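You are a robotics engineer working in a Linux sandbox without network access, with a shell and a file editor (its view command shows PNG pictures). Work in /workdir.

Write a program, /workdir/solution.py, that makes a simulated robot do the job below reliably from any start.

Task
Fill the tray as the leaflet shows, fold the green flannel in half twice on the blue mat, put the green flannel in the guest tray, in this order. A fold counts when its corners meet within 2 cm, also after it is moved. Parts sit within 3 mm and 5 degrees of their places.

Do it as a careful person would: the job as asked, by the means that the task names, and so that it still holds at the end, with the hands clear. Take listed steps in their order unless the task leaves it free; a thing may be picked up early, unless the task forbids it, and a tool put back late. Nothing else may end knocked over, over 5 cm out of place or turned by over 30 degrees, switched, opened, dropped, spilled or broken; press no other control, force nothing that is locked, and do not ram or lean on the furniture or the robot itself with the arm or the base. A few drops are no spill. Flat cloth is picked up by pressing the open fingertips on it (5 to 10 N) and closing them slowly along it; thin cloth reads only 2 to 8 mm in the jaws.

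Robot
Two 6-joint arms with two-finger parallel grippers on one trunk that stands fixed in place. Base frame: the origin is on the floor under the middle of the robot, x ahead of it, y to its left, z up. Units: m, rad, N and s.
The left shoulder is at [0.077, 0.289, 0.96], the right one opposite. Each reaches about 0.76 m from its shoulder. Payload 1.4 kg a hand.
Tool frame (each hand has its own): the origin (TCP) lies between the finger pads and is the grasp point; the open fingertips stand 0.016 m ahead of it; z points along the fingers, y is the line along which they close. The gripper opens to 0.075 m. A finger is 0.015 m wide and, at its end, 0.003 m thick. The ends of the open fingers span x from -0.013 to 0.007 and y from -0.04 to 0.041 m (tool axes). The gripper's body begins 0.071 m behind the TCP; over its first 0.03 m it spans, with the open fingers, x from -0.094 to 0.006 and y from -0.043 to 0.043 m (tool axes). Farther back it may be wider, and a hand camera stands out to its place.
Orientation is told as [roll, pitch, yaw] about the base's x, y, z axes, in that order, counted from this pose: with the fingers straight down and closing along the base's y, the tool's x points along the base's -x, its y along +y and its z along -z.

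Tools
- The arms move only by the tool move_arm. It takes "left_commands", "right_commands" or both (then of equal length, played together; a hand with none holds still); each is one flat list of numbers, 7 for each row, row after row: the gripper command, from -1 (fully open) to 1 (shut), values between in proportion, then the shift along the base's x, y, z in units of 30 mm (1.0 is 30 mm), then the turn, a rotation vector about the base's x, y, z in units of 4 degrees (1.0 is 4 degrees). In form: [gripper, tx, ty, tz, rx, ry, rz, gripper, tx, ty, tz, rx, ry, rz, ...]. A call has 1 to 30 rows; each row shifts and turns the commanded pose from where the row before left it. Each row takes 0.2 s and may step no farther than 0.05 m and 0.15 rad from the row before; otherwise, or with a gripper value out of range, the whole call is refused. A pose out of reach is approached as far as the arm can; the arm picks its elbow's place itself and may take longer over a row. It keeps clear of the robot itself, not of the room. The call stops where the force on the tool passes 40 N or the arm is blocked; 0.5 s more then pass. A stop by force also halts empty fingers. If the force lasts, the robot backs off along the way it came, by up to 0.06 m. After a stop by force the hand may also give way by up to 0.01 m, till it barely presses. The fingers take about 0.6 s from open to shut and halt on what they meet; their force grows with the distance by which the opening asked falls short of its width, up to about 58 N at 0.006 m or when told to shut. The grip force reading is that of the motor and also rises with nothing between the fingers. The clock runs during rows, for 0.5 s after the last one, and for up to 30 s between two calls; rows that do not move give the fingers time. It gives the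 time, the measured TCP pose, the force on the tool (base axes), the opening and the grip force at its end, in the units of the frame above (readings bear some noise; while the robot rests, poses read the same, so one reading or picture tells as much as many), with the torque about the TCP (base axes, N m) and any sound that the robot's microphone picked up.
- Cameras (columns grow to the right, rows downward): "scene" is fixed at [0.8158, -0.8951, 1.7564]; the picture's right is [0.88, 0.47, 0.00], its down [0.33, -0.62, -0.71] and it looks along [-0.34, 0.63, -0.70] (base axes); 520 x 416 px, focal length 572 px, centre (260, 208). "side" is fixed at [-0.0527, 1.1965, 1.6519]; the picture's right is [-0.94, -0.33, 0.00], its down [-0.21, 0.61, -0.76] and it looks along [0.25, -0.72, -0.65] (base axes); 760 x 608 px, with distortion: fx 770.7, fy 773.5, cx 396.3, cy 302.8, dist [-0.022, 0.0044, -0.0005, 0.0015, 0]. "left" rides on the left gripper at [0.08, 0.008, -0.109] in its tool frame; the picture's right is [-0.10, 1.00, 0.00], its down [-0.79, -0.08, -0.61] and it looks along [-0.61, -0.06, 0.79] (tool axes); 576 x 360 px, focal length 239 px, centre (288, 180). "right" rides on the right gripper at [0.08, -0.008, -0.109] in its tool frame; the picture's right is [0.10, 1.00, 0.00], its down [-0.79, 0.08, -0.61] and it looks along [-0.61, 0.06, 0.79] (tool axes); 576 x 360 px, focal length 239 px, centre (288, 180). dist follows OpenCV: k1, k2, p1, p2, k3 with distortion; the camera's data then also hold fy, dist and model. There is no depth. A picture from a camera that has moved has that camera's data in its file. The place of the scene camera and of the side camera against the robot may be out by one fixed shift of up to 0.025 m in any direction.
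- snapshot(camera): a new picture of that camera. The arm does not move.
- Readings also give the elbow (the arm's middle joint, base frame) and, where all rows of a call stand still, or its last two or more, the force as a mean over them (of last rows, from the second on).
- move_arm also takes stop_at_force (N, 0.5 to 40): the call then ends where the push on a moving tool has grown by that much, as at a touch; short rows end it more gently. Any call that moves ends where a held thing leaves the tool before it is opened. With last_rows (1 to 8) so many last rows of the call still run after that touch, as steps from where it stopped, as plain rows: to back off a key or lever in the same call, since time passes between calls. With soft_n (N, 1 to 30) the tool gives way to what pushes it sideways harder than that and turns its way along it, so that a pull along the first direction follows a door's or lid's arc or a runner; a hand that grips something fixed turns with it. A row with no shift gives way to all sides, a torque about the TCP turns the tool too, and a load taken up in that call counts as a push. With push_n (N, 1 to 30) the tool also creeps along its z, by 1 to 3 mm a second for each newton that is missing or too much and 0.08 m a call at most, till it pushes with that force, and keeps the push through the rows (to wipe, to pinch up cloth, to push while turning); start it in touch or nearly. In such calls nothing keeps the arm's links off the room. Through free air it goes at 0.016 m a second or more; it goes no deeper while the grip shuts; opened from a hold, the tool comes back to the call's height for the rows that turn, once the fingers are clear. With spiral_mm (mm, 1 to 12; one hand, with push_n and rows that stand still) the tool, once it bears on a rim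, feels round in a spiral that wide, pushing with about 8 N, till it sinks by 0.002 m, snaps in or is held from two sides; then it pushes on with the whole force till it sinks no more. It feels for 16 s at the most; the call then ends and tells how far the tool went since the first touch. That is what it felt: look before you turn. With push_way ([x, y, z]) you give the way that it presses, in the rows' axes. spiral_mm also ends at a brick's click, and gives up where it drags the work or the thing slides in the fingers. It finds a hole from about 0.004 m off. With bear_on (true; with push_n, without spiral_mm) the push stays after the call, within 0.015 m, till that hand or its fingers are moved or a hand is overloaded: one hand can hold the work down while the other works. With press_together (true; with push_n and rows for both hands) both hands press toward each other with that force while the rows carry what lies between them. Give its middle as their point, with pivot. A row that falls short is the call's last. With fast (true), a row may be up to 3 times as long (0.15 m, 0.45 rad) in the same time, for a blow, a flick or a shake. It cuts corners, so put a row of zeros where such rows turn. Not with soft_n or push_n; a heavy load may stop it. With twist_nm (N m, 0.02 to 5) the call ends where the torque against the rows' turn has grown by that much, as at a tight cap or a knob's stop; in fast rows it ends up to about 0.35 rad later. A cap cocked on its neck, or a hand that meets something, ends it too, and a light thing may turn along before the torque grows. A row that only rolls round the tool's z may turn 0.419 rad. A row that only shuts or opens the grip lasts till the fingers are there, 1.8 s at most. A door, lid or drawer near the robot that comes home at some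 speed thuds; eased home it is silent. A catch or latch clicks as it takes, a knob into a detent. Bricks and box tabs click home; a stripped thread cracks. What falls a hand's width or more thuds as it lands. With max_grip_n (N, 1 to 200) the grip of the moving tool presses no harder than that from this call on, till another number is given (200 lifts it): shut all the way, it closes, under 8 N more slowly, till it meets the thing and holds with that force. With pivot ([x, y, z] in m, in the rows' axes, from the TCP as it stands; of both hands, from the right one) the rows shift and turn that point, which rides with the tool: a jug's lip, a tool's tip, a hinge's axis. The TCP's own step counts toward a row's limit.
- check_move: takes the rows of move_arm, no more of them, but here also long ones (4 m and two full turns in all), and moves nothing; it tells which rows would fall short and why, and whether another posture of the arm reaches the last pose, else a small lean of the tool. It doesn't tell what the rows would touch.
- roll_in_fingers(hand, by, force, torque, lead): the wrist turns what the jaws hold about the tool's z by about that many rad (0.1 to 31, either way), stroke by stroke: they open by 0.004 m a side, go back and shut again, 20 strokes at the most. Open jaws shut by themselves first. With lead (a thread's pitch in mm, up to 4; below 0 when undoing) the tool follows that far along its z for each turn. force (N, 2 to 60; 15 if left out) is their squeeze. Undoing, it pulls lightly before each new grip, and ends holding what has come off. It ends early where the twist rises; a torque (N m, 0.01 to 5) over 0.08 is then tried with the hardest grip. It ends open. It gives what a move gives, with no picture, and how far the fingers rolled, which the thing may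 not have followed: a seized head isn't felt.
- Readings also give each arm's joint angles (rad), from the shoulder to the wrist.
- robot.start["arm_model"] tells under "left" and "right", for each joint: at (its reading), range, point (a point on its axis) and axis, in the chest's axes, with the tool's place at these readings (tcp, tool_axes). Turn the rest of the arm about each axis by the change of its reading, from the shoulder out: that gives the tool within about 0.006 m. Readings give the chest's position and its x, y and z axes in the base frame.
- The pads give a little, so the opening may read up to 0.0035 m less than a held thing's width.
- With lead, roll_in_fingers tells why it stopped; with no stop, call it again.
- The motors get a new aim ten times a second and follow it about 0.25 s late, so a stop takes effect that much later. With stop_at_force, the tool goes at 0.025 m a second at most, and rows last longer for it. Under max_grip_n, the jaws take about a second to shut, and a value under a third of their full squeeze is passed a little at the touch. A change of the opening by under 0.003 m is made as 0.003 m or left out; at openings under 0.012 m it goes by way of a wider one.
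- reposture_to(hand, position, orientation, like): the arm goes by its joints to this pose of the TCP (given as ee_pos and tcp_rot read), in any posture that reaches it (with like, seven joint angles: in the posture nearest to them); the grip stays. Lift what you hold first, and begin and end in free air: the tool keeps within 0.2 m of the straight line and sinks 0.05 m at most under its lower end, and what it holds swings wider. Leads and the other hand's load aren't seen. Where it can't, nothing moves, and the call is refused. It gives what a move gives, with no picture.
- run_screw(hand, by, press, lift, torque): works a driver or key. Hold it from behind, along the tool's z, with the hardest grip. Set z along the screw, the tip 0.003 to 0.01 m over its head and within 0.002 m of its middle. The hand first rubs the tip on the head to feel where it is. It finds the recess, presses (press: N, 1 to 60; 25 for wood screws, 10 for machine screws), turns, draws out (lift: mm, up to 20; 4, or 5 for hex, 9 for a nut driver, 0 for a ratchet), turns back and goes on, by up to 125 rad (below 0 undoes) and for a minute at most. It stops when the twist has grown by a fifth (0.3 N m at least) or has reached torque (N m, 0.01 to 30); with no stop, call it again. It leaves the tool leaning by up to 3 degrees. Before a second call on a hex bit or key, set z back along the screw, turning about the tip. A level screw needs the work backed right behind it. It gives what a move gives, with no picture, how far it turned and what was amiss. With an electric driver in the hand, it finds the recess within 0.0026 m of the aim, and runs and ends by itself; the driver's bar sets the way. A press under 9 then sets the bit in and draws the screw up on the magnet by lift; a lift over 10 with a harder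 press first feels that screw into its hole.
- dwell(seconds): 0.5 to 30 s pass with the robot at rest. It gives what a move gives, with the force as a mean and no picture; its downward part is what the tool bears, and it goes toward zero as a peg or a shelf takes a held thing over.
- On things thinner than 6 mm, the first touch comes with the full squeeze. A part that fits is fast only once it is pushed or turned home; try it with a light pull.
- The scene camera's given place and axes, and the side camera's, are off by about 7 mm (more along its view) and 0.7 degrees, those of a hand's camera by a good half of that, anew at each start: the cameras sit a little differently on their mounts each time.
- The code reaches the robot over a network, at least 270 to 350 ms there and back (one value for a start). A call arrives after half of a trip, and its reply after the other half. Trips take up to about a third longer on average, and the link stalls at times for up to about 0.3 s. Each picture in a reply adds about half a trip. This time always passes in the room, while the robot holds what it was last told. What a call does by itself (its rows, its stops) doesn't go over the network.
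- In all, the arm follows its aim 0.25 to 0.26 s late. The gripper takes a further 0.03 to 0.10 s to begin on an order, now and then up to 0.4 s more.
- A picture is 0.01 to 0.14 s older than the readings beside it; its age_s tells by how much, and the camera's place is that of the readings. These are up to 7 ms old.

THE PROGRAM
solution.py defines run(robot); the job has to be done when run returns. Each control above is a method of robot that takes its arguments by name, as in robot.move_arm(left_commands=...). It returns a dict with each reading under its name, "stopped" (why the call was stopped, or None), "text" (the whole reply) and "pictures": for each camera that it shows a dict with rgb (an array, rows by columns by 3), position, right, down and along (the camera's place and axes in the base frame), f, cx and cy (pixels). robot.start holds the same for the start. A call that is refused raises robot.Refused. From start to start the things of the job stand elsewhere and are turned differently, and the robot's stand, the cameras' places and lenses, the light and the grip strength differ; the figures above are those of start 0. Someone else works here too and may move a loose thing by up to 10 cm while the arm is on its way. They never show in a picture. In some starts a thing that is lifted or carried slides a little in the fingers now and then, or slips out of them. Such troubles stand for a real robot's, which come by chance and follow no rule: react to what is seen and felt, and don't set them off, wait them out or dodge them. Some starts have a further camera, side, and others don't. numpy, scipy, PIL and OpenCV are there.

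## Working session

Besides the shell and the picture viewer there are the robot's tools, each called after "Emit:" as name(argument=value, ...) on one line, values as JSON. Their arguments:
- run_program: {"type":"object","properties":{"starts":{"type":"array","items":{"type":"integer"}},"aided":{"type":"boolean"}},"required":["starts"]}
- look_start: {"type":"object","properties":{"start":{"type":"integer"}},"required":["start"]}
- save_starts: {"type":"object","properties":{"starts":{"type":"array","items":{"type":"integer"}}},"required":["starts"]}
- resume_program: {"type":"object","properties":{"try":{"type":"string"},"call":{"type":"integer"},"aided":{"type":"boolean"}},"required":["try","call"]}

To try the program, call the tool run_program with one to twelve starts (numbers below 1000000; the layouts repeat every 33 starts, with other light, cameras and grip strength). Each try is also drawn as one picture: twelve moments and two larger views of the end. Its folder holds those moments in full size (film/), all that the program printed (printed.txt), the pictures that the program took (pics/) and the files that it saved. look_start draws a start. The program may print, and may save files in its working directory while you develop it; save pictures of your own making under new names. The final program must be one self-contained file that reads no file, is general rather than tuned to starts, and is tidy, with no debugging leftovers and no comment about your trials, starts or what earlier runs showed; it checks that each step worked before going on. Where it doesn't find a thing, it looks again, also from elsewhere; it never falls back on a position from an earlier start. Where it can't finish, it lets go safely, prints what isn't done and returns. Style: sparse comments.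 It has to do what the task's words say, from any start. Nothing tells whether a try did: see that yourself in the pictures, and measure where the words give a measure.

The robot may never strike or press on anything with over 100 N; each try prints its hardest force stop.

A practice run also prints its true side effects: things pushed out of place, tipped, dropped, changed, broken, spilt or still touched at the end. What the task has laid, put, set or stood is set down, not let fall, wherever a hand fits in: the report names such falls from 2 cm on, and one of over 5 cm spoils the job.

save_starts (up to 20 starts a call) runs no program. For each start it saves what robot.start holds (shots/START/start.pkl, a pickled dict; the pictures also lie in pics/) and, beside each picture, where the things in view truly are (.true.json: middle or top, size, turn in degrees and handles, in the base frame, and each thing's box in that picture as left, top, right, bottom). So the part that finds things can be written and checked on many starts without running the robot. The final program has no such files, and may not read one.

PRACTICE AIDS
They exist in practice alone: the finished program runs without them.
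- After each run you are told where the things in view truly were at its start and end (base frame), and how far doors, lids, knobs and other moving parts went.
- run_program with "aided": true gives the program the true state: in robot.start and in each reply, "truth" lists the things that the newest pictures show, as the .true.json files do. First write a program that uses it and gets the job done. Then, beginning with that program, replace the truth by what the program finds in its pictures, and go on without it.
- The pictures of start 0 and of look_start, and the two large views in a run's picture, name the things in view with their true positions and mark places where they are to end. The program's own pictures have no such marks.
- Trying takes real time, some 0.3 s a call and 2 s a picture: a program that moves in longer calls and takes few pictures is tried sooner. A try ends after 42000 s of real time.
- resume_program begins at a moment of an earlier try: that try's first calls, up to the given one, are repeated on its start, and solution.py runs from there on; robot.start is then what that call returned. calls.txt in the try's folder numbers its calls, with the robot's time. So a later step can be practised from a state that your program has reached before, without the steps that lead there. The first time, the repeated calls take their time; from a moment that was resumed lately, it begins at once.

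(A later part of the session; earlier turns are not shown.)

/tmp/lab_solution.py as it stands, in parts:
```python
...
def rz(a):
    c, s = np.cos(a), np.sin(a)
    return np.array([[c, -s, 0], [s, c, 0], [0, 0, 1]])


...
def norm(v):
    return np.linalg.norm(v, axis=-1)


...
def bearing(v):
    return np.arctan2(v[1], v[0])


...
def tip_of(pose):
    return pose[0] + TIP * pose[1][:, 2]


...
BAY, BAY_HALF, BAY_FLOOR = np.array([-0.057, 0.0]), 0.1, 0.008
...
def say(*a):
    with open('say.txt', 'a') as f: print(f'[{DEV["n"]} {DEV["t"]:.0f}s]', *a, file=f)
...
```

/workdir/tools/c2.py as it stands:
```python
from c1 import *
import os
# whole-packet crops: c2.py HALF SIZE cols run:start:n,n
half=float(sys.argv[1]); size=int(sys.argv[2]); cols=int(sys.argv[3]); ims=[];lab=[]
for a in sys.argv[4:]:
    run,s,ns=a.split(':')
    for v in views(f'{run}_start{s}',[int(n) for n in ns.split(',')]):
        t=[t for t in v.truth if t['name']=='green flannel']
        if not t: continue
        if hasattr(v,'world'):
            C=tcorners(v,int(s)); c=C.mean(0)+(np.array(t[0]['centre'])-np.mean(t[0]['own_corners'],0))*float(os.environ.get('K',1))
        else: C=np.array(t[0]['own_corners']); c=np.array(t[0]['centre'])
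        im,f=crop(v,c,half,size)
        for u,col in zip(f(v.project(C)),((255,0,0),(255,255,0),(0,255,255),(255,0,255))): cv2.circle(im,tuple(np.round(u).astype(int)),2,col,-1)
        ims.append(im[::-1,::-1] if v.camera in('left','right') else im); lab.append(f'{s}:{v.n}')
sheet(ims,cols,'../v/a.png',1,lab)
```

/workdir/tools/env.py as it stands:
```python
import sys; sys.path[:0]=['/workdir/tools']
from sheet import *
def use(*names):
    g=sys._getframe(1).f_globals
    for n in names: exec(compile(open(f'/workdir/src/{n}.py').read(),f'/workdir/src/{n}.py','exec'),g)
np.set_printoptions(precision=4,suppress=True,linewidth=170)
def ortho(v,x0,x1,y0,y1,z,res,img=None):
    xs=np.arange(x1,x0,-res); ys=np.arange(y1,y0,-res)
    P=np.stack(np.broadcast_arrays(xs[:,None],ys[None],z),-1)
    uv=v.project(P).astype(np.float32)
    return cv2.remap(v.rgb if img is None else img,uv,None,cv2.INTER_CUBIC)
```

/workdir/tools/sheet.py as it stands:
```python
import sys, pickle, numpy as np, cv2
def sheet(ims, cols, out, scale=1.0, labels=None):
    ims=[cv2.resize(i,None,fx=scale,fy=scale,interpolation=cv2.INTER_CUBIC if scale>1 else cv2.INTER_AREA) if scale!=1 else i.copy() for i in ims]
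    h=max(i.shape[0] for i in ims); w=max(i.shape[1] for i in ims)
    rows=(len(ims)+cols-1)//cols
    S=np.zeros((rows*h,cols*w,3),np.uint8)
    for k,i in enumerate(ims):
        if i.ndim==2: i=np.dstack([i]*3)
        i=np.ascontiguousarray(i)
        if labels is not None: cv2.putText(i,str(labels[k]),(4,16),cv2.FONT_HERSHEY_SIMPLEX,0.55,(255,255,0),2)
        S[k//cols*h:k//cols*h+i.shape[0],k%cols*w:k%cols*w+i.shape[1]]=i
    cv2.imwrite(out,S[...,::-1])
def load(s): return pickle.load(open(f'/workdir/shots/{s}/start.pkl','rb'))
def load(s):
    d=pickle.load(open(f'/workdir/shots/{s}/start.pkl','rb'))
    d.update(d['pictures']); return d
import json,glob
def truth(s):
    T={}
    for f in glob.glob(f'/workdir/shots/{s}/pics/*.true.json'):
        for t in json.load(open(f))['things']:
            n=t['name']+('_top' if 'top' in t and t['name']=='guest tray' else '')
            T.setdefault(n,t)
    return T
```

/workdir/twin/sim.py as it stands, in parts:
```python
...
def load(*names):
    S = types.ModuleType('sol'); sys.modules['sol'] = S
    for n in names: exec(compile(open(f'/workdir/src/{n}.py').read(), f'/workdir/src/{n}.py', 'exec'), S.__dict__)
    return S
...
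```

```bash
cd /workdir && sed -n 95,147p src/z6.py | cut -c1-200; grep -hE "F1 |F2 |slid|BAY|laid" runs/039_start*/say.txt | sed 's/ | T .*//' | cut -c1-140 | head -70
```

```text
    for k, side, want in ((2, -1, -0.016), (0, 1, -0.004)):
        inward = ahead + side * along
        for again in range(3):
            f.peek(below[k // 2], inward, f'F1_{k}', ((-0.1, 0.0), (0.5, 0.0)) if again == 0 else ((-0.1, 0.0),))
            c = f1('F1 seen'); err = c[k, :2] + want * along - c[k + 1, :2]
            if norm(err) < 0.006 or norm(err) > 0.04 or again == 2: break
            f.press({left: c[k + 1, :2] + 0.011 * inward}, 0.008, shift=err)
    o = f.survey(0.008); q = o.quad(); f1('F1 final')
    save_rig(rig, DEV['tray'])
    TUNE.update(d2=rng.choice([0.055, 0.07])); w = rng.choice([0.06, 0.075]); TUNE.update(w2=w, in2=w / 2 - 0.01, sh2=w / 2 - 0.004)
    say('TUNE2', mm(float(TUNE['d2'])), mm(float(w)))
    f.fold_again(q)
    o = f.survey(0.014, f.station[1] + np.array([-0.05, 0.09])); q = o.quad(); say("F2 T,B',T'", rel(rig, ids), 'quad', mm(q - corners(rig)[ids[0], :2]))
    f.peek(q[0], AHEAD + LEFT, 'F2')
    save_rig(rig, DEV['tray'])
    DEV['stack'] = q[0], (LEFT, AHEAD)
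    for k in range(3):
        if worst(rig) > 0.04: return
        style, d = [('edge', 0.075), ('edge', 0.048), ('edge', 0.022), ('corner', 0.0), ('sym', 0.048)][rng.choice(5, p=[.2, .3, .2, .15, .15])]
        release = rng.choice(['plain', 'rolled'])
        before = rel(rig, ids); DEV['stack'] = None
        f.lift_packet(q, d, style)
        if k < 2:
            centre = np.maximum(f.station + [0.085, 0.1], [0.39, 0])
            f.lay_packet(centre, ACROSS, d, style, release)
            q = f.survey(0.014, centre[1] + np.array([-0.14, 0.0])).quad(); stack = q[0], (LEFT, AHEAD)
        else:
            centre = carry(flat_pose(rig.world.tray), at(BAY, 0))[:2]
            if style == 'corner': release = 'plain'
            f.lay_packet(centre, rig.world.tray[2] + ACROSS * (style == 'corner'), d, style, release)
            q = f.survey(0.022, centre[1] + np.array([-0.1, 0.02])).quad(); stack = (q[3], (AHEAD, -LEFT)) if style != 'corner' else (q[0], (AHEAD, LEFT))
        say('CARRY', k, style, mm(d), release, '\n   ', before, '\n   ', rel(rig, ids), 'quad', mm(q - centre))
        DEV['stack'] = stack
        f.peek(stack[0], sum(stack[1]), f'C{k}')

def run(robot):
    rig = begin(robot); f = Lab(rig)
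    rng = np.random.default_rng(int(rig.world.tray[0] * 1e6))
    say('station', f.station, f.mat_corner)
    top, tries = False, 0
    while DEV['t'] < 1150:
        try:
            if DEV.get('stack') is not None:
                tries = 0; f.spread(None, True); continue
            o = f.survey(); ends = o.near_edge(); note('SURVEY', f, ends, o.area / SHEET ** 2)
            if ends is None or tries > 1:
                was, tries = top, 0
                top = not top and o.area < 0.55 * SHEET ** 2
                f.spread(o, was and o.area < 0.55 * SHEET ** 2); continue
            tries += 1
            one_round(f, rng, ends); top = False
        except Trouble as e:
            note('TROUBLE', f, str(e), [t.name for t in traceback.extract_tb(e.__traceback__)[1:4]]); f.recover()
[88 232s] laid [(336,199) (324,509)]
[95 244s] F1 laid T-B (14,-1,7) T'-B' (-6,-13,3) B moved ((-2,-2),(-1,1))
[99 252s] F1 patted T-B (14,-1,6) T'-B' (-6,-12,3) B moved ((-1,-2),(-1,-0))
[104 266s] F1 seen T-B (14,-1,6) T'-B' (-6,-12,3) B moved ((-1,-2),(-1,-0))
[109 277s] slid (7,-4) miss (1,0)
[112 282s] F1 seen T-B (14,-1,6) T'-B' (-7,-11,4) B moved ((-1,-2),(1,-1))
[117 294s] slid (8,-5) miss (1,-0)
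[120 299s] F1 seen T-B (14,-1,6) T'-B' (-6,-10,5) B moved ((-1,-2),(1,-2))
[124 306s] F1 seen T-B (14,-1,6) T'-B' (-6,-10,5) B moved ((-1,-2),(1,-2))
[130 319s] slid (-14,-3) miss (-3,1)
[133 324s] F1 seen T-B (10,-1,7) T'-B' (-6,-10,5) B moved ((-10,-6),(1,-2))
[139 336s] slid (-10,-3) miss (-3,0)
[142 342s] F1 seen T-B (10,0,8) T'-B' (-7,-10,5) B moved ((-14,-8),(2,-3))
[146 347s] F1 final T-B (10,0,8) T'-B' (-7,-10,5) B moved ((-14,-8),(3,-3))
[165 393s] F2 T,B',T' ((8,1),(-4,-5),(-6,-14)) z(3,8,33,27) max 21 quad ((-8,-18),(154,-23),(158,141),(-6,154))
[169 399s] peek F2 167 169
[403 1048s] laid [(296,209) (290,521)]
[410 1064s] F1 laid T-B (26,-1,20) T'-B' (-8,-23,4) B moved ((-12,-1),(3,0))
[415 1079s] F1 seen T-B (26,-1,20) T'-B' (-8,-23,4) B moved ((-12,-1),(3,0))
[421 1093s] slid (8,7) miss (4,3)
[424 1098s] F1 seen T-B (26,-1,20) T'-B' (-9,-24,4) B moved ((-12,-1),(6,3))
[430 1112s] slid (9,8) miss (2,2)
[433 1117s] F1 seen T-B (26,-3,20) T'-B' (-9,-24,4) B moved ((-14,3),(11,8))
[437 1124s] F1 seen T-B (26,-3,20) T'-B' (-9,-24,4) B moved ((-14,4),(11,8))
[443 1139s] slid (-26,-1) miss (-5,3)
[446 1144s] F1 seen T-B (24,-7,15) T'-B' (-9,-23,4) B moved ((-34,5),(11,4))
[452 1157s] slid (-24,3) miss (-12,4)
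[456 1164s] F1 seen T-B (23,-10,14) T'-B' (-11,-22,4) B moved ((-51,11),(15,5))
[460 1169s] F1 final T-B (23,-10,14) T'-B' (-11,-22,4) B moved ((-51,11),(15,5))
[479 1216s] F2 T,B',T' ((21,-10),(2,0),(-2,4)) z(3,11,24,12) max 27 quad ((-1,-8),(161,-39),(194,119),(25,152))
[481 1219s] peek F2 481
[94 274s] laid [(297,223) (329,533)]
[98 285s] laid [(292,229) (326,538)]
[102 295s] laid [(288,233) (329,542)]
[128 366s] laid [(282,212) (293,527)]
[135 388s] F1 laid T-B (6,2,15) T'-B' (-16,-7,24) B moved ((-20,-7),(7,-9))
[142 405s] F1 seen T-B (6,2,15) T'-B' (-16,-7,24) B moved ((-20,-7),(6,-9))
[147 418s] slid (15,-9) miss (2,0)
[150 424s] F1 seen T-B (2,2,14) T'-B' (-22,-6,22) B moved ((-17,-6),(16,-13))
[155 436s] slid (21,-10) miss (1,2)
[158 442s] F1 seen T-B (2,2,14) T'-B' (-32,-2,16) B moved ((-18,-6),(28,-16))
[162 449s] F1 seen T-B (2,2,14) T'-B' (-32,-2,16) B moved ((-18,-6),(28,-16))
[167 461s] slid (-2,-6) miss (-1,-2)
[170 466s] F1 seen T-B (-2,3,16) T'-B' (-33,-2,16) B moved ((-19,-8),(28,-16))
[176 479s] slid (2,-7) miss (2,-1)
[179 485s] F1 seen T-B (-3,3,14) T'-B' (-34,-2,16) B moved ((-18,-11),(27,-17))
[183 491s] F1 final T-B (-3,3,14) T'-B' (-34,-2,16) B moved ((-18,-11),(27,-17))
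[202 558s] F2 T,B',T' ((-6,3),(25,24),(-18,9)) z(3,16,34,16) max 46 quad ((-22,1),(132,-21),(153,143),(2,165))
[204 561s] peek F2 204
[101 298s] laid [(287,255) (297,570)]
[108 324s] F1 laid T-B (13,-3,7) T'-B' (4,-13,4) B moved ((-7,0),(-2,-0))
[113 340s] F1 seen T-B (13,-3,7) T'-B' (4,-13,4) B moved ((-7,-1),(-2,-1))
[117 347s] F1 seen T-B (13,-3,7) T'-B' (4,-13,4) B moved ((-7,-0),(-2,-1))
[123 361s] slid (-13,-1) miss (-6,1)
[126 366s] F1 seen T-B (9,-2,7) T'-B' (4,-13,4) B moved ((-13,-1),(-2,-1))
[132 379s] slid (-9,-2) miss (-4,0)
[135 384s] F1 seen T-B (8,-3,8) T'-B' (4,-13,4) B moved ((-13,-1),(-2,-1))
[139 390s] F1 final T-B (8,-3,8) T'-B' (4,-13,4) B moved ((-13,-1),(-2,-1))
[158 437s] F2 T,B',T' ((7,-4),(-4,-9),(-12,-11)) z(3,8,16,6) max 20 quad ((-10,-18),(153,-39),(172,132),(13,152))
[160 440s] peek F2 160
[308 978s] laid [None (317,548)]
[312 988s] laid [None (323,545)]
[316 999s] laid [None (317,548)]
[98 273s] laid [(333,150) (320,462)]
[105 289s] F1 laid T-B (6,4,7) T'-B' (4,-11,5) B moved ((-3,-2),(-2,-0))
[109 297s] F1 patted T-B (3,4,7) T'-B' (-8,-16,5) B moved ((-3,-2),(-3,-1))
[114 312s] F1 seen T-B (3,4,7) T'-B' (-8,-16,5) B moved ((-3,-2),(-3,-2))
[120 325s] slid (9,0) miss (1,1)
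[123 330s] F1 seen T-B (3,4,7) T'-B' (-9,-15,6) B moved ((-3,-2),(-2,-1))
[129 343s] slid (10,-1) miss (1,1)
```

```bash
cd /workdir/tools && cat > n1.py <<'EOF'
from env import *
import re
use('kin')
def mm(a):
    if isinstance(a,(list,tuple,np.ndarray)) and np.ndim(a): return '('+','.join(mm(b) for b in a)+')'
    return '%.0f'%(a*1000)
class U(pickle.Unpickler):
    def find_class(s,m,n):
        try: return super().find_class(m,n)
        except Exception: return type(n,(),{})
for run in sys.argv[1].split(','):
  for d in sorted(glob.glob(f'/workdir/runs/{run}_start*')):
    log=U(open(d+'/notes.pkl','rb')).load(); txt=open(d+'/say.txt').read()
    ids=re.findall(r'peek BAY.* ids (\d) (\d) (\d) (\d)',txt)
    if not ids: continue
    ids=[int(i) for i in ids[0]]; print(d.split('/')[-1])
    for tag,a,c,h in log:
        if tag in sys.argv[2].split(','):
            pose,w=h['left']; R=pose[1]; e=c[ids]-tip_of(pose)
            head=bearing(-R[:,0]) ; e2=e@rz(head-np.pi/2)
            print('  ',tag[:10].ljust(10),'w%.1f'%(w*1e3),'h%.2f'%head,mm(e2))
    print('  ',re.findall(r"F2 T.*?max \d+",txt)[0]); print('  ',re.findall(r"BAY T.*?max \d+",txt)[0])
EOF
python3 n1.py 046 "packet taken,over bay"
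```

```text
046_start0
   packet tak w10.0 h1.61 ((-29,-19,7),(-24,-34,0),(1,-24,56),(-17,-32,50))
   over bay   w9.5 h0.05 ((-30,-25,-0),(-22,-34,-5),(6,-32,52),(-8,-40,48))
   F2 T,B',T' ((9,-1),(4,12),(-4,7)) z(3,8,47,38) max 15
   BAY T,B',T' ((-11,-15),(-5,-2),(-6,1)) z(11,14,41,26) max 19
046_start10
   packet tak w11.1 h1.63 ((-18,-25,-5),(-15,-27,31),(4,-14,48),(3,-39,41))
   over bay   w10.3 h0.03 ((-17,-22,-4),(-13,-24,31),(11,-20,47),(12,-45,31))
   F2 T,B',T' ((4,4),(5,11),(15,-11)) z(3,9,27,25) max 24
   BAY T,B',T' ((7,0),(10,-3),(-13,-11)) z(11,17,35,31) max 24
046_start11
   packet tak w11.2 h1.54 ((-13,-33,-0),(-17,-28,19),(1,-31,56),(-33,-44,28))
   over bay   w10.9 h0.04 ((-15,-29,-1),(-15,-26,18),(20,-24,56),(-24,-47,26))
   F2 T,B',T' ((4,5),(-2,-1),(-4,-20)) z(3,9,23,18) max 26
   BAY T,B',T' ((8,-1),(5,5),(-16,10)) z(11,16,30,21) max 26
046_start15
   packet tak w10.2 h1.47 ((-20,-22,2),(-18,-34,13),(-5,-25,51),(-13,-38,51))
   over bay   w8.8 h0.03 ((-16,-20,7),(-10,-34,8),(10,-24,52),(5,-35,54))
   F2 T,B',T' ((8,-1),(6,3),(-1,-11)) z(3,10,40,38) max 16
   BAY T,B',T' ((4,-2),(10,-1),(-5,11)) z(11,17,29,24) max 19
046_start2
   packet tak w11.8 h1.53 ((-35,-25,-19),(-30,-42,-4),(4,-46,52),(-40,-29,57))
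   over bay   w11.5 h0.06 ((-36,-12,-20),(-27,-40,-11),(17,-44,48),(-41,-33,45))
   F2 T,B',T' ((1,2),(2,14),(-13,26)) z(3,9,48,66) max 29
   BAY T,B',T' ((-8,-32),(-1,-6),(0,7)) z(13,21,60,67) max 40
046_start20
   packet tak w11.5 h1.58 ((-49,-39,-1),(-33,-50,8),(-10,-49,52),(-34,-40,3))
   over bay   w11.2 h0.04 ((-38,-46,8),(-7,-58,5),(-11,-51,35),(-15,-46,4))
   F2 T,B',T' ((14,8),(-5,17),(-12,15)) z(3,8,33,7) max 27
   BAY T,B',T' ((4,2),(9,10),(12,24)) z(11,16,27,11) max 27
046_start27
   packet tak w11.9 h1.51 ((-17,-18,7),(-18,-27,12),(-5,-25,65),(-13,-28,62))
   over bay   w11.2 h0.04 ((-17,-16,10),(-14,-26,15),(15,-26,62),(4,-30,60))
   F2 T,B',T' ((3,-1),(1,-14),(-7,-13)) z(3,8,27,22) max 16
   BAY T,B',T' ((-9,-6),(-18,0),(-17,5)) z(11,17,31,23) max 18
046_start5
   packet tak w10.6 h1.45 ((-32,-44,14),(-31,-46,21),(2,-38,58),(-20,-52,35))
   over bay   w10.6 h0.04 ((-34,-44,8),(-18,-57,16),(4,-49,50),(-1,-63,24))
   F2 T,B',T' ((3,3),(-5,10),(0,-1)) z(4,9,23,16) max 12
   BAY T,B',T' ((-8,-12),(1,3),(-11,-16)) z(11,16,31,26) max 22
046_start6
   packet tak w12.1 h1.49 ((-24,-16,-10),(-22,-29,9),(2,-41,57),(-38,-42,23))
   over bay   w10.7 h0.07 ((-25,-10,-15),(-19,-28,-1),(-17,-52,43),(-32,-41,-3))
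   F2 T,B',T' ((8,6),(1,3),(-3,-10)) z(3,9,36,19) max 19
   BAY T,B',T' ((3,1),(-4,8),(-18,3)) z(11,16,25,11) max 21
046_start8
   packet tak w13.0 h1.59 ((-23,-23,-2),(-23,-27,29),(-15,-24,47),(-23,-29,42))
   over bay   w11.2 h0.04 ((-20,-21,-3),(-14,-26,29),(-5,-23,48),(-13,-32,43))
   F2 T,B',T' ((5,-1),(-3,6),(-1,-6)) z(3,9,23,18) max 12
   BAY T,B',T' ((-9,-15),(0,-9),(-12,-4)) z(11,17,29,23) max 17
046_start9
   packet tak w12.5 h1.48 ((-21,-35,0),(-20,-31,13),(-23,-45,42),(-35,-47,15))
   over bay   w11.8 h0.06 ((-23,-33,-3),(-21,-31,9),(-19,-51,37),(-35,-45,11))
   F2 T,B',T' ((-2,3),(2,-15),(-7,-15)) z(3,8,23,14) max 19
   BAY T,B',T' ((-1,0),(-18,-4),(-20,0)) z(11,17,29,18) max 20
```

```bash
cd /workdir/tools && cat > n2.py <<'EOF'
exec(open('n1.py').read().split('for run in')[0])
for run in sys.argv[1].split(','):
  for d in sorted(glob.glob(f'/workdir/runs/{run}_start*')):
    log=U(open(d+'/notes.pkl','rb')).load(); txt=open(d+'/say.txt').read()
    ids=re.findall(r'peek F2.* ids (\d) (\d) (\d) (\d)',txt)
    if not ids: continue
    ids=[int(i) for i in ids[0]]; out=[d.split('/')[-1][4:].ljust(8)]
    for tag,a,c,h in log:
        if tag in ('end taken','down2') and len(out)<3:
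            pose,w=h['left']; e=c[ids]-tip_of(pose)
            out.append('w%.1f '%(w*1e3)+mm(e[2:])+(' T-B'+mm(c[ids[1]]-c[ids[0]])+' tip-B'+mm(-e[0]) if tag=='down2' else ''))
    print(*out); print('        ',re.findall(r"F1 (T-B.*?) B moved",txt.split('end taken')[0])[-1],re.findall(r"F2 T.*?max \d+",txt)[0])
EOF
python3 n2.py 045,046; grep -h down2 ../runs/046_start{27,9,5,8,11,6}/say.txt | cut -c1-22; python3 - <<'EOF'
import subprocess
EOF
K=1 python3 c2.py 0.17 300 6 046:27:406,412 046:9:293,299 046:5:389,395 046:8:144,150 046:11:336,342 046:6:175,181
```

```text
start20  w7.8 ((-56,34,-8),(-63,23,10)) w7.0 ((-64,10,16),(-67,-10,14)) T-B(-2,1,6) tip-B(65,32,32)
         T-B (-1,1,12) T'-B' (-1,-12,6) F2 T,B',T' ((-3,1),(0,11),(-2,-2)) z(3,9,31,18) max 13
start27  w7.9 ((-49,31,-4),(-51,29,11)) w6.8 ((-55,10,22),(-58,-23,17)) T-B(20,4,5) tip-B(60,35,28)
         T-B (20,3,3) T'-B' (2,-4,6) F2 T,B',T' ((21,4),(2,9),(3,-8)) z(4,9,33,25) max 22
start0   w7.5 ((-52,30,-7),(-66,20,18)) w6.3 ((-50,-1,35),(-64,-22,20)) T-B(9,-1,5) tip-B(64,34,25)
         T-B (12,-2,5) T'-B' (-5,-7,6) F2 T,B',T' ((9,-1),(4,12),(-4,7)) z(3,8,47,38) max 15
start10  w7.4 ((-53,24,16),(-47,27,21)) w6.5 ((-61,-2,14),(-46,4,27)) T-B(6,4,6) tip-B(66,34,28)
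         T-B (14,-3,4) T'-B' (5,-5,6) F2 T,B',T' ((4,4),(5,11),(15,-11)) z(3,9,27,25) max 24
start11  w7.4 ((-40,38,-7),(-44,37,-1)) w6.7 ((-58,15,17),(-65,1,16)) T-B(5,4,7) tip-B(62,22,32)
         T-B (7,0,9) T'-B' (-4,-6,5) F2 T,B',T' ((4,5),(-2,-1),(-4,-20)) z(3,9,23,18) max 26
start15  w7.5 ((-41,39,9),(-51,41,9)) w6.8 ((-54,7,28),(-61,2,32)) T-B(10,-2,6) tip-B(70,21,30)
         T-B (10,-5,4) T'-B' (-9,-7,5) F2 T,B',T' ((8,-1),(6,3),(-1,-11)) z(3,10,40,38) max 16
start2   w7.7 ((-51,36,-7),(-61,34,0)) w6.8 ((-56,21,22),(-84,18,18)) T-B(1,2,6) tip-B(57,36,35)
         T-B (1,-2,5) T'-B' (-5,-4,6) F2 T,B',T' ((1,2),(2,14),(-13,26)) z(3,9,48,66) max 29
start20  w8.1 ((-57,33,-10),(-64,30,-1)) w7.3 ((-64,11,20),(-82,-5,8)) T-B(14,8,6) tip-B(65,33,32)
         T-B (16,8,7) T'-B' (3,-5,6) F2 T,B',T' ((14,8),(-5,17),(-12,15)) z(3,8,33,7) max 27
start27  w7.6 ((-41,41,-9),(-62,33,1)) w7.2 ((-39,34,20),(-73,-2,18)) T-B(4,-1,5) tip-B(68,26,31)
         T-B (4,-2,6) T'-B' (-12,-8,2) F2 T,B',T' ((3,-1),(1,-14),(-7,-13)) z(3,8,27,22) max 16
start5   w7.9 ((-34,42,-11),(-49,34,13)) w6.9 ((-58,17,13),(-50,-29,-6)) T-B(3,2,5) tip-B(60,28,30)
         T-B (4,-1,6) T'-B' (-5,-9,5) F2 T,B',T' ((3,3),(-5,10),(0,-1)) z(4,9,23,16) max 12
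start6   w7.2 ((-43,39,6),(-52,35,17)) w6.5 ((-54,6,28),(-59,-11,28)) T-B(7,6,7) tip-B(64,26,33)
         T-B (9,3,7) T'-B' (-4,-4,14) F2 T,B',T' ((8,6),(1,3),(-3,-10)) z(3,9,36,19) max 19
start8   w6.5 ((-53,38,-2),(-54,32,6)) w5.8 ((-65,11,14),(-67,-7,13)) T-B(7,0,18) tip-B(65,31,30)
         T-B (8,0,19) T'-B' (1,-8,6) F2 T,B',T' ((5,-1),(-3,6),(-1,-6)) z(3,9,23,18) max 12
start9   w7.5 ((-47,41,-8),(-56,39,2)) w7.0 ((-49,40,-2),(-71,-13,23)) T-B(-3,3,5) tip-B(69,24,28)
         T-B (2,2,5) T'-B' (-8,-4,5) F2 T,B',T' ((-2,3),(2,-15),(-7,-15)) z(3,8,23,14) max 19
[412 1140s] down2 (3,1
[299 800s] down2 (3,-1
[395 1057s] down2 (-3,
[150 385s] down2 (-0,3
[342 896s] down2 (-3,0
[181 504s] down2 (1,-1
```

View /workdir/v/a.png

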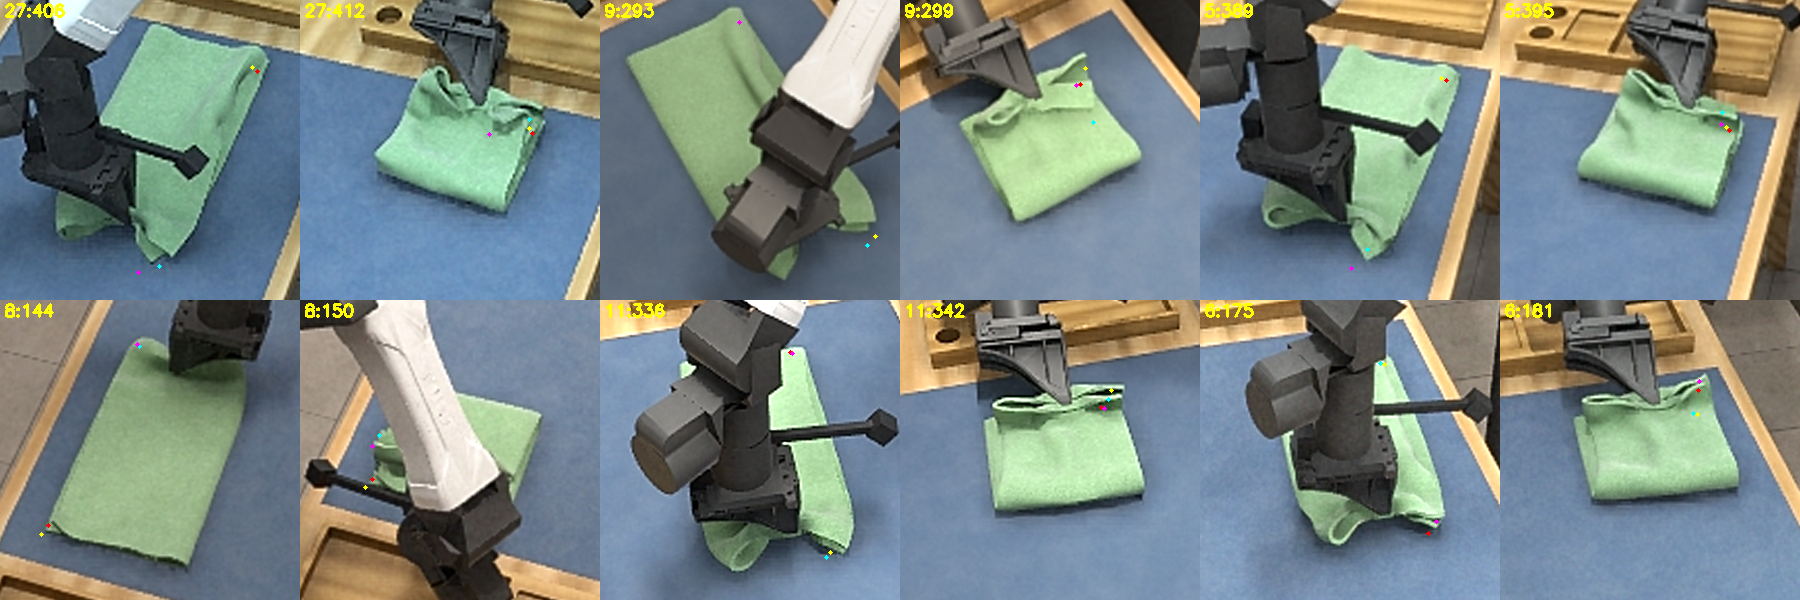

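```bash
cd /workdir/runs && for s in 046_start*; do grep -hE "\] laid" $s/say.txt | sed -e 's/ open .*//' -e "s/^/${s#046_start} /" | cut -c1-140; done | head -70
```

```text
0 [209 564s] laid [(317,198) (301,508)] | T ((317,196,3),(406,206,107),(409,513,86),(301,509,3))
10 [196 519s] laid [None (332,523)] | T ((330,521,3),(403,505,104),(409,202,89),(394,236,3))
10 [200 530s] laid [(334,204) (324,521)] | T ((321,519,3),(403,504,104),(408,202,88),(331,205,3))
10 [349 938s] laid [(328,197) (316,511)] | T ((410,204,86),(409,510,89),(314,510,3),(326,197,5))
11 [307 807s] laid [(295,275) (312,589)] | T ((409,253,91),(411,558,91),(315,587,3),(297,274,3))
11 [311 817s] laid [(313,280) (330,591)] | T ((425,252,84),(430,560,92),(334,590,4),(314,277,3))
15 [100 258s] laid [None (325,562)] | T ((323,558,3),(421,338,3),(393,320,112),(409,552,95))
15 [104 268s] laid [None (327,562)] | T ((326,558,3),(420,332,3),(393,322,114),(408,553,95))
15 [108 279s] laid [None (325,562)] | T ((324,558,3),(422,335,3),(391,321,108),(408,553,94))
15 [112 289s] laid [None (322,559)] | T ((322,555,3),(430,341,3),(392,321,106),(408,552,94))
15 [209 572s] laid [None (331,565)] | T ((409,569,96),(404,268,106),(392,262,3),(327,563,3))
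15 [213 583s] laid [None (328,561)] | T ((409,568,95),(403,267,100),(402,261,3),(326,559,3))
15 [217 593s] laid [None (328,562)] | T ((409,568,94),(403,267,99),(401,263,3),(325,560,3))
15 [221 604s] laid [None (326,558)] | T ((408,569,94),(402,267,99),(405,261,3),(324,557,3))
15 [252 688s] laid [(312,279) (340,589)] | T ((339,589,10),(316,275,10),(402,262,81),(408,574,90))
2 [308 788s] laid [(361,153) (342,464)] | T ((339,463,3),(409,464,94),(409,162,94),(360,149,10))
20 [445 1184s] laid [(334,263) (327,576)] | T ((321,575,3),(333,259,3),(413,262,87),(406,555,94))
27 [137 346s] laid [None (328,572)] | T ((407,265,92),(383,275,3),(329,569,6),(410,564,95))
27 [141 357s] laid [None (326,572)] | T ((407,265,91),(379,273,3),(328,570,6),(411,563,96))
27 [145 368s] laid [None (326,572)] | T ((407,265,97),(388,272,3),(327,570,6),(411,563,95))
27 [149 378s] laid [None (326,573)] | T ((406,265,92),(389,271,3),(327,571,6),(410,563,95))
27 [179 468s] laid [(326,268) (331,583)] | T ((330,264,11),(408,263,92),(414,569,98),(331,582,3))
27 [379 1049s] laid [(319,263) (324,569)] | T ((317,262,4),(407,260,96),(413,567,94),(331,560,3))
31 [257 673s] laid [None None] | T ((415,281,103),(521,527,17),(414,564,96),(415,263,94))
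31 [261 684s] laid [None None] | T ((416,278,101),(518,522,9),(413,562,94),(416,261,92))
31 [265 695s] laid [None None] | T ((413,279,99),(524,528,15),(411,565,96),(412,261,90))
31 [269 706s] laid [None None] | T ((411,280,100),(487,514,3),(409,568,96),(410,262,91))
5 [219 570s] laid [(384,218) (370,532)] | T ((466,231,110),(384,216,3),(375,530,3),(470,524,92))
5 [358 959s] laid [(373,216) (380,528)] | T ((373,215,5),(468,223,96),(470,526,91),(381,531,3))
6 [144 401s] laid [(312,170) (332,485)] | T ((333,484,8),(313,167,3),(410,162,98),(410,462,101))
6 [337 970s] laid [(320,163) (312,475)] | T ((410,465,90),(414,164,91),(321,160,3),(312,472,3))
8 [115 294s] laid [(320,228) (319,542)] | T ((408,242,120),(317,227,4),(318,543,3),(410,527,94))
9 [264 714s] laid [(319,199) (322,508)] | T ((407,199,94),(410,504,93),(322,506,3),(321,195,8))
```

```bash
cd /workdir/tools && cat > n3.py <<'EOF'
exec(open('n1.py').read().split('for run in')[0])
for run in sys.argv[1].split(','):
  for d in sorted(glob.glob(f'/workdir/runs/{run}_start*')):
    log=U(open(d+'/notes.pkl','rb')).load()
    for k,(tag,a,c,h) in enumerate(log[:-1]):
        if tag=='stretched':
            R,L=tip_of(h['right'][0]),tip_of(h['left'][0]); r,l=norm(c-R).argmin(),norm(c-L).argmin()
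            if (r-l)%2==0: continue
            br,bl=(2*r-l)%4,(2*l-r)%4; c2=log[k+1][2]
            lean=np.arccos(-h['right'][0][1][2,2])
            print(d.split('/')[-1][9:].ljust(3),'lean %.2f'%lean,'w%.1f %.1f'%(h['right'][1]*1e3,h['left'][1]*1e3),'held',mm(c[r]-R).ljust(14),mm(c[l]-L).ljust(14),'bottom',mm(c[br]-R).ljust(16),mm(c[bl]-L).ljust(16),'laid',mm(c2[br,:2]-R[:2]),mm(c2[bl,:2]-L[:2]),log[k+1][0][:7],log[k+1][1][0] if log[k+1][0]=='trailed' else '')
EOF
python3 n3.py 046
```

```text
0   lean 0.80 w3.5 5.5 held (-9,-21,15)    (-2,-4,1)      bottom (-2,-18,-246)    (14,55,-261)     laid (36,-28) (21,58) trailed True
0   lean 0.84 w3.5 4.0 held (-12,-18,21)   (-1,-14,3)     bottom (-36,3,-282)     (-46,23,-261)    laid (31,-26) (-8,60) trailed True
10  lean 0.80 w5.1 8.1 held (-9,-3,15)     (14,-17,-2)    bottom (9,13,-288)      (53,24,-249)     laid (-9,5) (83,51) trailed False
10  lean 0.75 w5.0 3.7 held (8,4,-26)      (-2,2,6)       bottom (-45,-33,-44)    (50,-120,-222)   laid (165,-31) (171,-129) trailed False
10  lean 0.74 w5.0 4.7 held (-51,-12,-45)  (-3,1,0)       bottom (-14,-90,-165)   (20,-23,-270)    laid (146,-101) (32,-36) trailed True
10  lean 0.74 w2.7 7.8 held (-4,-7,-42)    (-27,14,-24)   bottom (8,94,-209)      (-5,28,-35)      laid (154,97) (219,33) SURVEY 
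10  lean 0.74 w4.3 4.8 held (-4,-13,1)     (-2,-2,2)      bottom (18,-42,-268)    (-8,23,-284)     laid (-0,-54) (-6,29) trailed True
10  lean 0.80 w3.1 7.4 held (-5,-5,3)      (-24,-20,-19)  bottom (-29,224,-126)   (19,122,-143)    laid (163,216) (196,136) trailed False
10  lean 0.73 w3.1 7.3 held (-2,-6,3)      (-1,12,2)      bottom (56,26,-238)     (19,94,-201)     laid (104,23) (118,46) trailed False
11  lean 0.90 w4.5 3.5 held (2,-13,-22)    (-1,1,2)       bottom (15,-54,-218)    (33,3,-274)      laid (137,-12) (19,9) trailed False
11  lean 0.90 w5.1 5.1 held (-2,-12,-1)    (0,-6,-0)      bottom (5,146,-237)     (2,63,-264)      laid (87,153) (23,52) trailed False
11  lean 0.90 w5.1 4.8 held (-3,-12,-2)    (-16,18,-47)   bottom (43,171,-174)    (33,93,-157)     laid (195,122) (114,90) trailed False
11  lean 0.89 w7.0 3.8 held (-3,-12,-2)    (-0,0,1)       bottom (-23,-41,-199)   (67,-2,-278)     laid (96,-70) (39,11) trailed True
11  lean 0.88 w3.5 3.2 held (0,-14,-6)     (-1,0,1)       bottom (-26,9,-241)     (33,51,-272)     laid (37,-30) (27,53) trailed True
15  lean 0.93 w6.5 3.4 held (-2,-3,-26)    (-4,-0,1)      bottom (-46,-28,-219)   (18,12,-279)     laid (71,6) (38,7) trailed True
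15  lean 0.95 w6.5 3.7 held (-14,20,10)    (-4,7,3)       bottom (70,47,-258)     (-21,26,-274)    laid (84,25) (15,26) SURVEY 
15  lean 0.95 w3.1 3.7 held (-3,-14,-1)    (-4,4,1)       bottom (-37,11,-261)    (-60,78,-244)    laid (2,6) (23,88) trailed True
15  lean 0.95 w6.1 4.8 held (-5,-24,4)     (-4,10,6)      bottom (16,-37,-250)    (-15,6,-271)     laid (24,-40) (23,12) SURVEY 
2   lean 0.64 w3.1 2.5 held (-8,15,-3)     (-6,2,18)      bottom (66,12,-286)     (-9,51,-279)     laid (61,-8) (17,51) trailed False
2   lean 0.63 w4.3 5.3 held (0,19,-33)     (-3,0,-0)      bottom (14,188,-59)     (28,-41,-271)    laid (259,165) (20,-53) trailed False
2   lean 0.62 w4.3 10.2 held (-3,29,-25)    (0,41,-35)     bottom (57,185,-52)     (56,64,-52)      laid (292,143) (345,22) trailed False
2   lean 0.61 w6.5 3.1 held (-6,-10,5)     (12,-0,-14)    bottom (6,-10,-274)     (-1,71,-257)     laid (17,-18) (18,69) trailed True
20  lean 0.89 w3.1 2.8 held (-7,-5,9)      (-8,3,25)      bottom (57,5,-272)      (4,69,-265)      laid (67,1) (8,71) trailed False
20  lean 0.89 w3.1 7.6 held (-7,-4,9)      (-5,33,-12)    bottom (24,48,-217)     (62,-18,-140)    laid (79,41) (215,43) trailed False
20  lean 0.94 w2.5 7.6 held (-6,-8,-5)     (26,-15,-7)    bottom (-0,33,-278)     (-7,72,-254)     laid (-1,23) (38,60) trailed False
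20  lean 0.89 w2.5 5.9 held (-2,-10,-5)    (-7,-8,-1)     bottom (77,42,-270)     (-23,83,-255)    laid (85,47) (6,77) trailed False
20  lean 0.89 w2.5 4.5 held (-3,-10,-5)    (-21,6,-48)    bottom (63,119,-234)    (36,68,-192)     laid (67,125) (71,70) trailed False
20  lean 0.88 w3.6 3.6 held (-6,-16,-2)    (-5,-4,-2)     bottom (27,8,-265)      (15,66,-251)     laid (21,-8) (38,58) trailed False
20  lean 0.86 w3.6 4.2 held (-6,-17,-3)    (-21,20,8)     bottom (42,34,-268)     (40,56,-210)     laid (9,13) (93,61) trailed False
20  lean 0.89 w3.6 5.3 held (-7,-16,-3)    (-25,-32,-8)   bottom (42,5,-213)      (-38,70,-228)    laid (124,-1) (74,75) trailed False
20  lean 0.86 w3.4 3.6 held (-5,-13,-5)    (-6,-1,-1)     bottom (-63,-9,-277)    (14,43,-277)     laid (-15,-19) (6,56) trailed True
27  lean 0.95 w4.7 2.5 held (-4,-4,3)      (-2,-2,12)     bottom (-4,249,15)      (6,57,-274)      laid (316,232) (7,34) trailed False
27  lean 0.95 w4.7 3.2 held (-3,-5,4)      (-0,-3,-4)     bottom (13,-28,-272)    (-39,25,-274)    laid (17,-60) (-14,26) trailed True
27  lean 0.94 w5.0 5.8 held (-4,-17,1)     (-2,6,4)       bottom (5,-21,-251)     (-31,20,-267)    laid (18,-28) (18,22) SURVEY 
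27  lean 0.95 w4.0 4.0 held (-2,-12,-4)    (-1,3,2)       bottom (13,-20,-247)    (-58,55,-248)    laid (44,-33) (25,59) trailed True
31  lean 0.95 w4.8 4.8 held (-6,-21,10)    (-1,0,0)       bottom (103,5,-228)     (4,22,-283)      laid (112,35) (2,22) trailed False
31  lean 0.95 w3.1 3.7 held (-1,-11,2)     (-0,0,-1)      bottom (58,-27,-255)    (9,45,-282)      laid (58,-35) (30,44) trailed True
31  lean 0.95 w4.8 6.8 held (0,-23,-8)     (-1,-0,11)     bottom (-28,-30,-222)   (16,-7,-250)     laid (91,-42) (43,1) SURVEY 
31  lean 0.95 w4.1 5.1 held (0,-10,-2)     (-2,7,8)       bottom (0,5,11)         (60,-59,-207)    laid (244,-49) (143,-45) SURVEY 
31  lean 0.94 w6.1 3.7 held (-2,-17,-25)   (-0,-5,-2)     bottom (-54,-1,-187)    (-0,19,-251)     laid (122,-35) (59,0) trailed False
31  lean 0.94 w6.1 5.4 held (-3,-17,-27)   (-10,33,6)     bottom (-49,-12,-188)   (17,3,-254)      laid (125,-41) (64,-7) trailed False
5   lean 0.87 w4.5 4.8 held (-0,0,0)       (0,2,1)        bottom (-49,-19,-231)   (-50,38,-275)    laid (39,-47) (-16,37) trailed False
5   lean 0.88 w4.5 3.3 held (0,0,-1)       (-3,-4,20)     bottom (3,-15,-243)     (20,67,-255)     laid (35,-25) (49,58) trailed False
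5   lean 0.89 w4.3 4.0 held (-1,1,-1)      (-4,-16,24)    bottom (19,19,-187)     (36,63,-252)     laid (193,9) (58,47) trailed False
5   lean 0.88 w7.0 3.9 held (-8,-9,9)      (-0,-9,-0)     bottom (6,-19,-236)     (-14,47,-254)    laid (77,-41) (50,44) trailed True
5   lean 0.88 w7.5 7.5 held (-5,-1,-17)    (-17,20,-27)   bottom (9,-9,-48)       (-12,25,-48)     laid (210,-5) (191,14) SURVEY 
5   lean 0.87 w3.3 3.4 held (-0,-14,-3)    (0,-3,3)       bottom (-8,-24,-278)    (27,59,-276)     laid (33,-37) (40,52) trailed True
5   lean 0.87 w4.6 5.7 held (0,-1,-2)      (0,11,1)       bottom (29,-24,-221)    (43,6,-249)      laid (78,-34) (67,7) SURVEY 
6   lean 0.68 w4.4 6.1 held (-5,-11,15)    (-3,-7,14)     bottom (-57,8,-264)     (19,67,-256)     laid (-11,-16) (14,69) trailed True
6   lean 0.68 w6.8 3.6 held (-2,-13,-6)    (1,1,-1)       bottom (-30,-20,-203)   (19,20,-280)     laid (116,-59) (24,14) trailed True
6   lean 0.66 w7.2 4.0 held (-4,10,-5)     (-29,12,-9)    bottom (-30,-12,-30)    (-74,-80,-206)   laid (203,-16) (56,-75) SURVEY 
6   lean 0.67 w3.8 4.2 held (-3,-6,4)      (-1,-10,0)     bottom (-48,2,-259)     (-21,74,-253)    laid (-20,-8) (26,80) trailed True
8   lean 0.85 w3.4 6.5 held (-3,-1,-5)     (-3,1,-2)      bottom (-38,182,-49)    (-37,103,-225)   laid (285,259) (93,115) trailed False
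8   lean 0.83 w3.4 6.1 held (-0,-3,-4)     (-16,10,-6)    bottom (-4,225,-115)    (-44,72,-91)     laid (180,216) (225,92) trailed False
8   lean 0.86 w4.7 4.0 held (1,-22,6)      (-5,-19,2)     bottom (-15,72,10)      (72,-12,-210)    laid (136,110) (220,-10) trailed False
8   lean 0.94 w4.7 4.7 held (-0,-21,4)     (-17,-30,23)   bottom (-43,90,-193)    (62,82,-160)     laid (131,115) (181,81) trailed False
9   lean 0.74 w2.5 5.5 held (0,7,6)        (-1,0,6)       bottom (31,23,-295)     (-15,86,-250)    laid (49,17) (21,83) trailed False
9   lean 0.75 w2.5 11.2 held (-0,8,5)       (9,18,-48)     bottom (-59,130,-138)   (19,21,-91)      laid (133,135) (243,-10) trailed False
9   lean 0.74 w6.3 3.5 held (-0,-11,5)     (-1,3,2)       bottom (-17,-23,-274)   (-28,62,-254)    laid (4,-31) (25,64) trailed True
9   lean 0.76 w4.0 5.5 held (-9,26,-13)    (3,-12,-3)     bottom (-47,-43,-169)   (21,25,-244)     laid (132,-60) (59,24) trailed False
```

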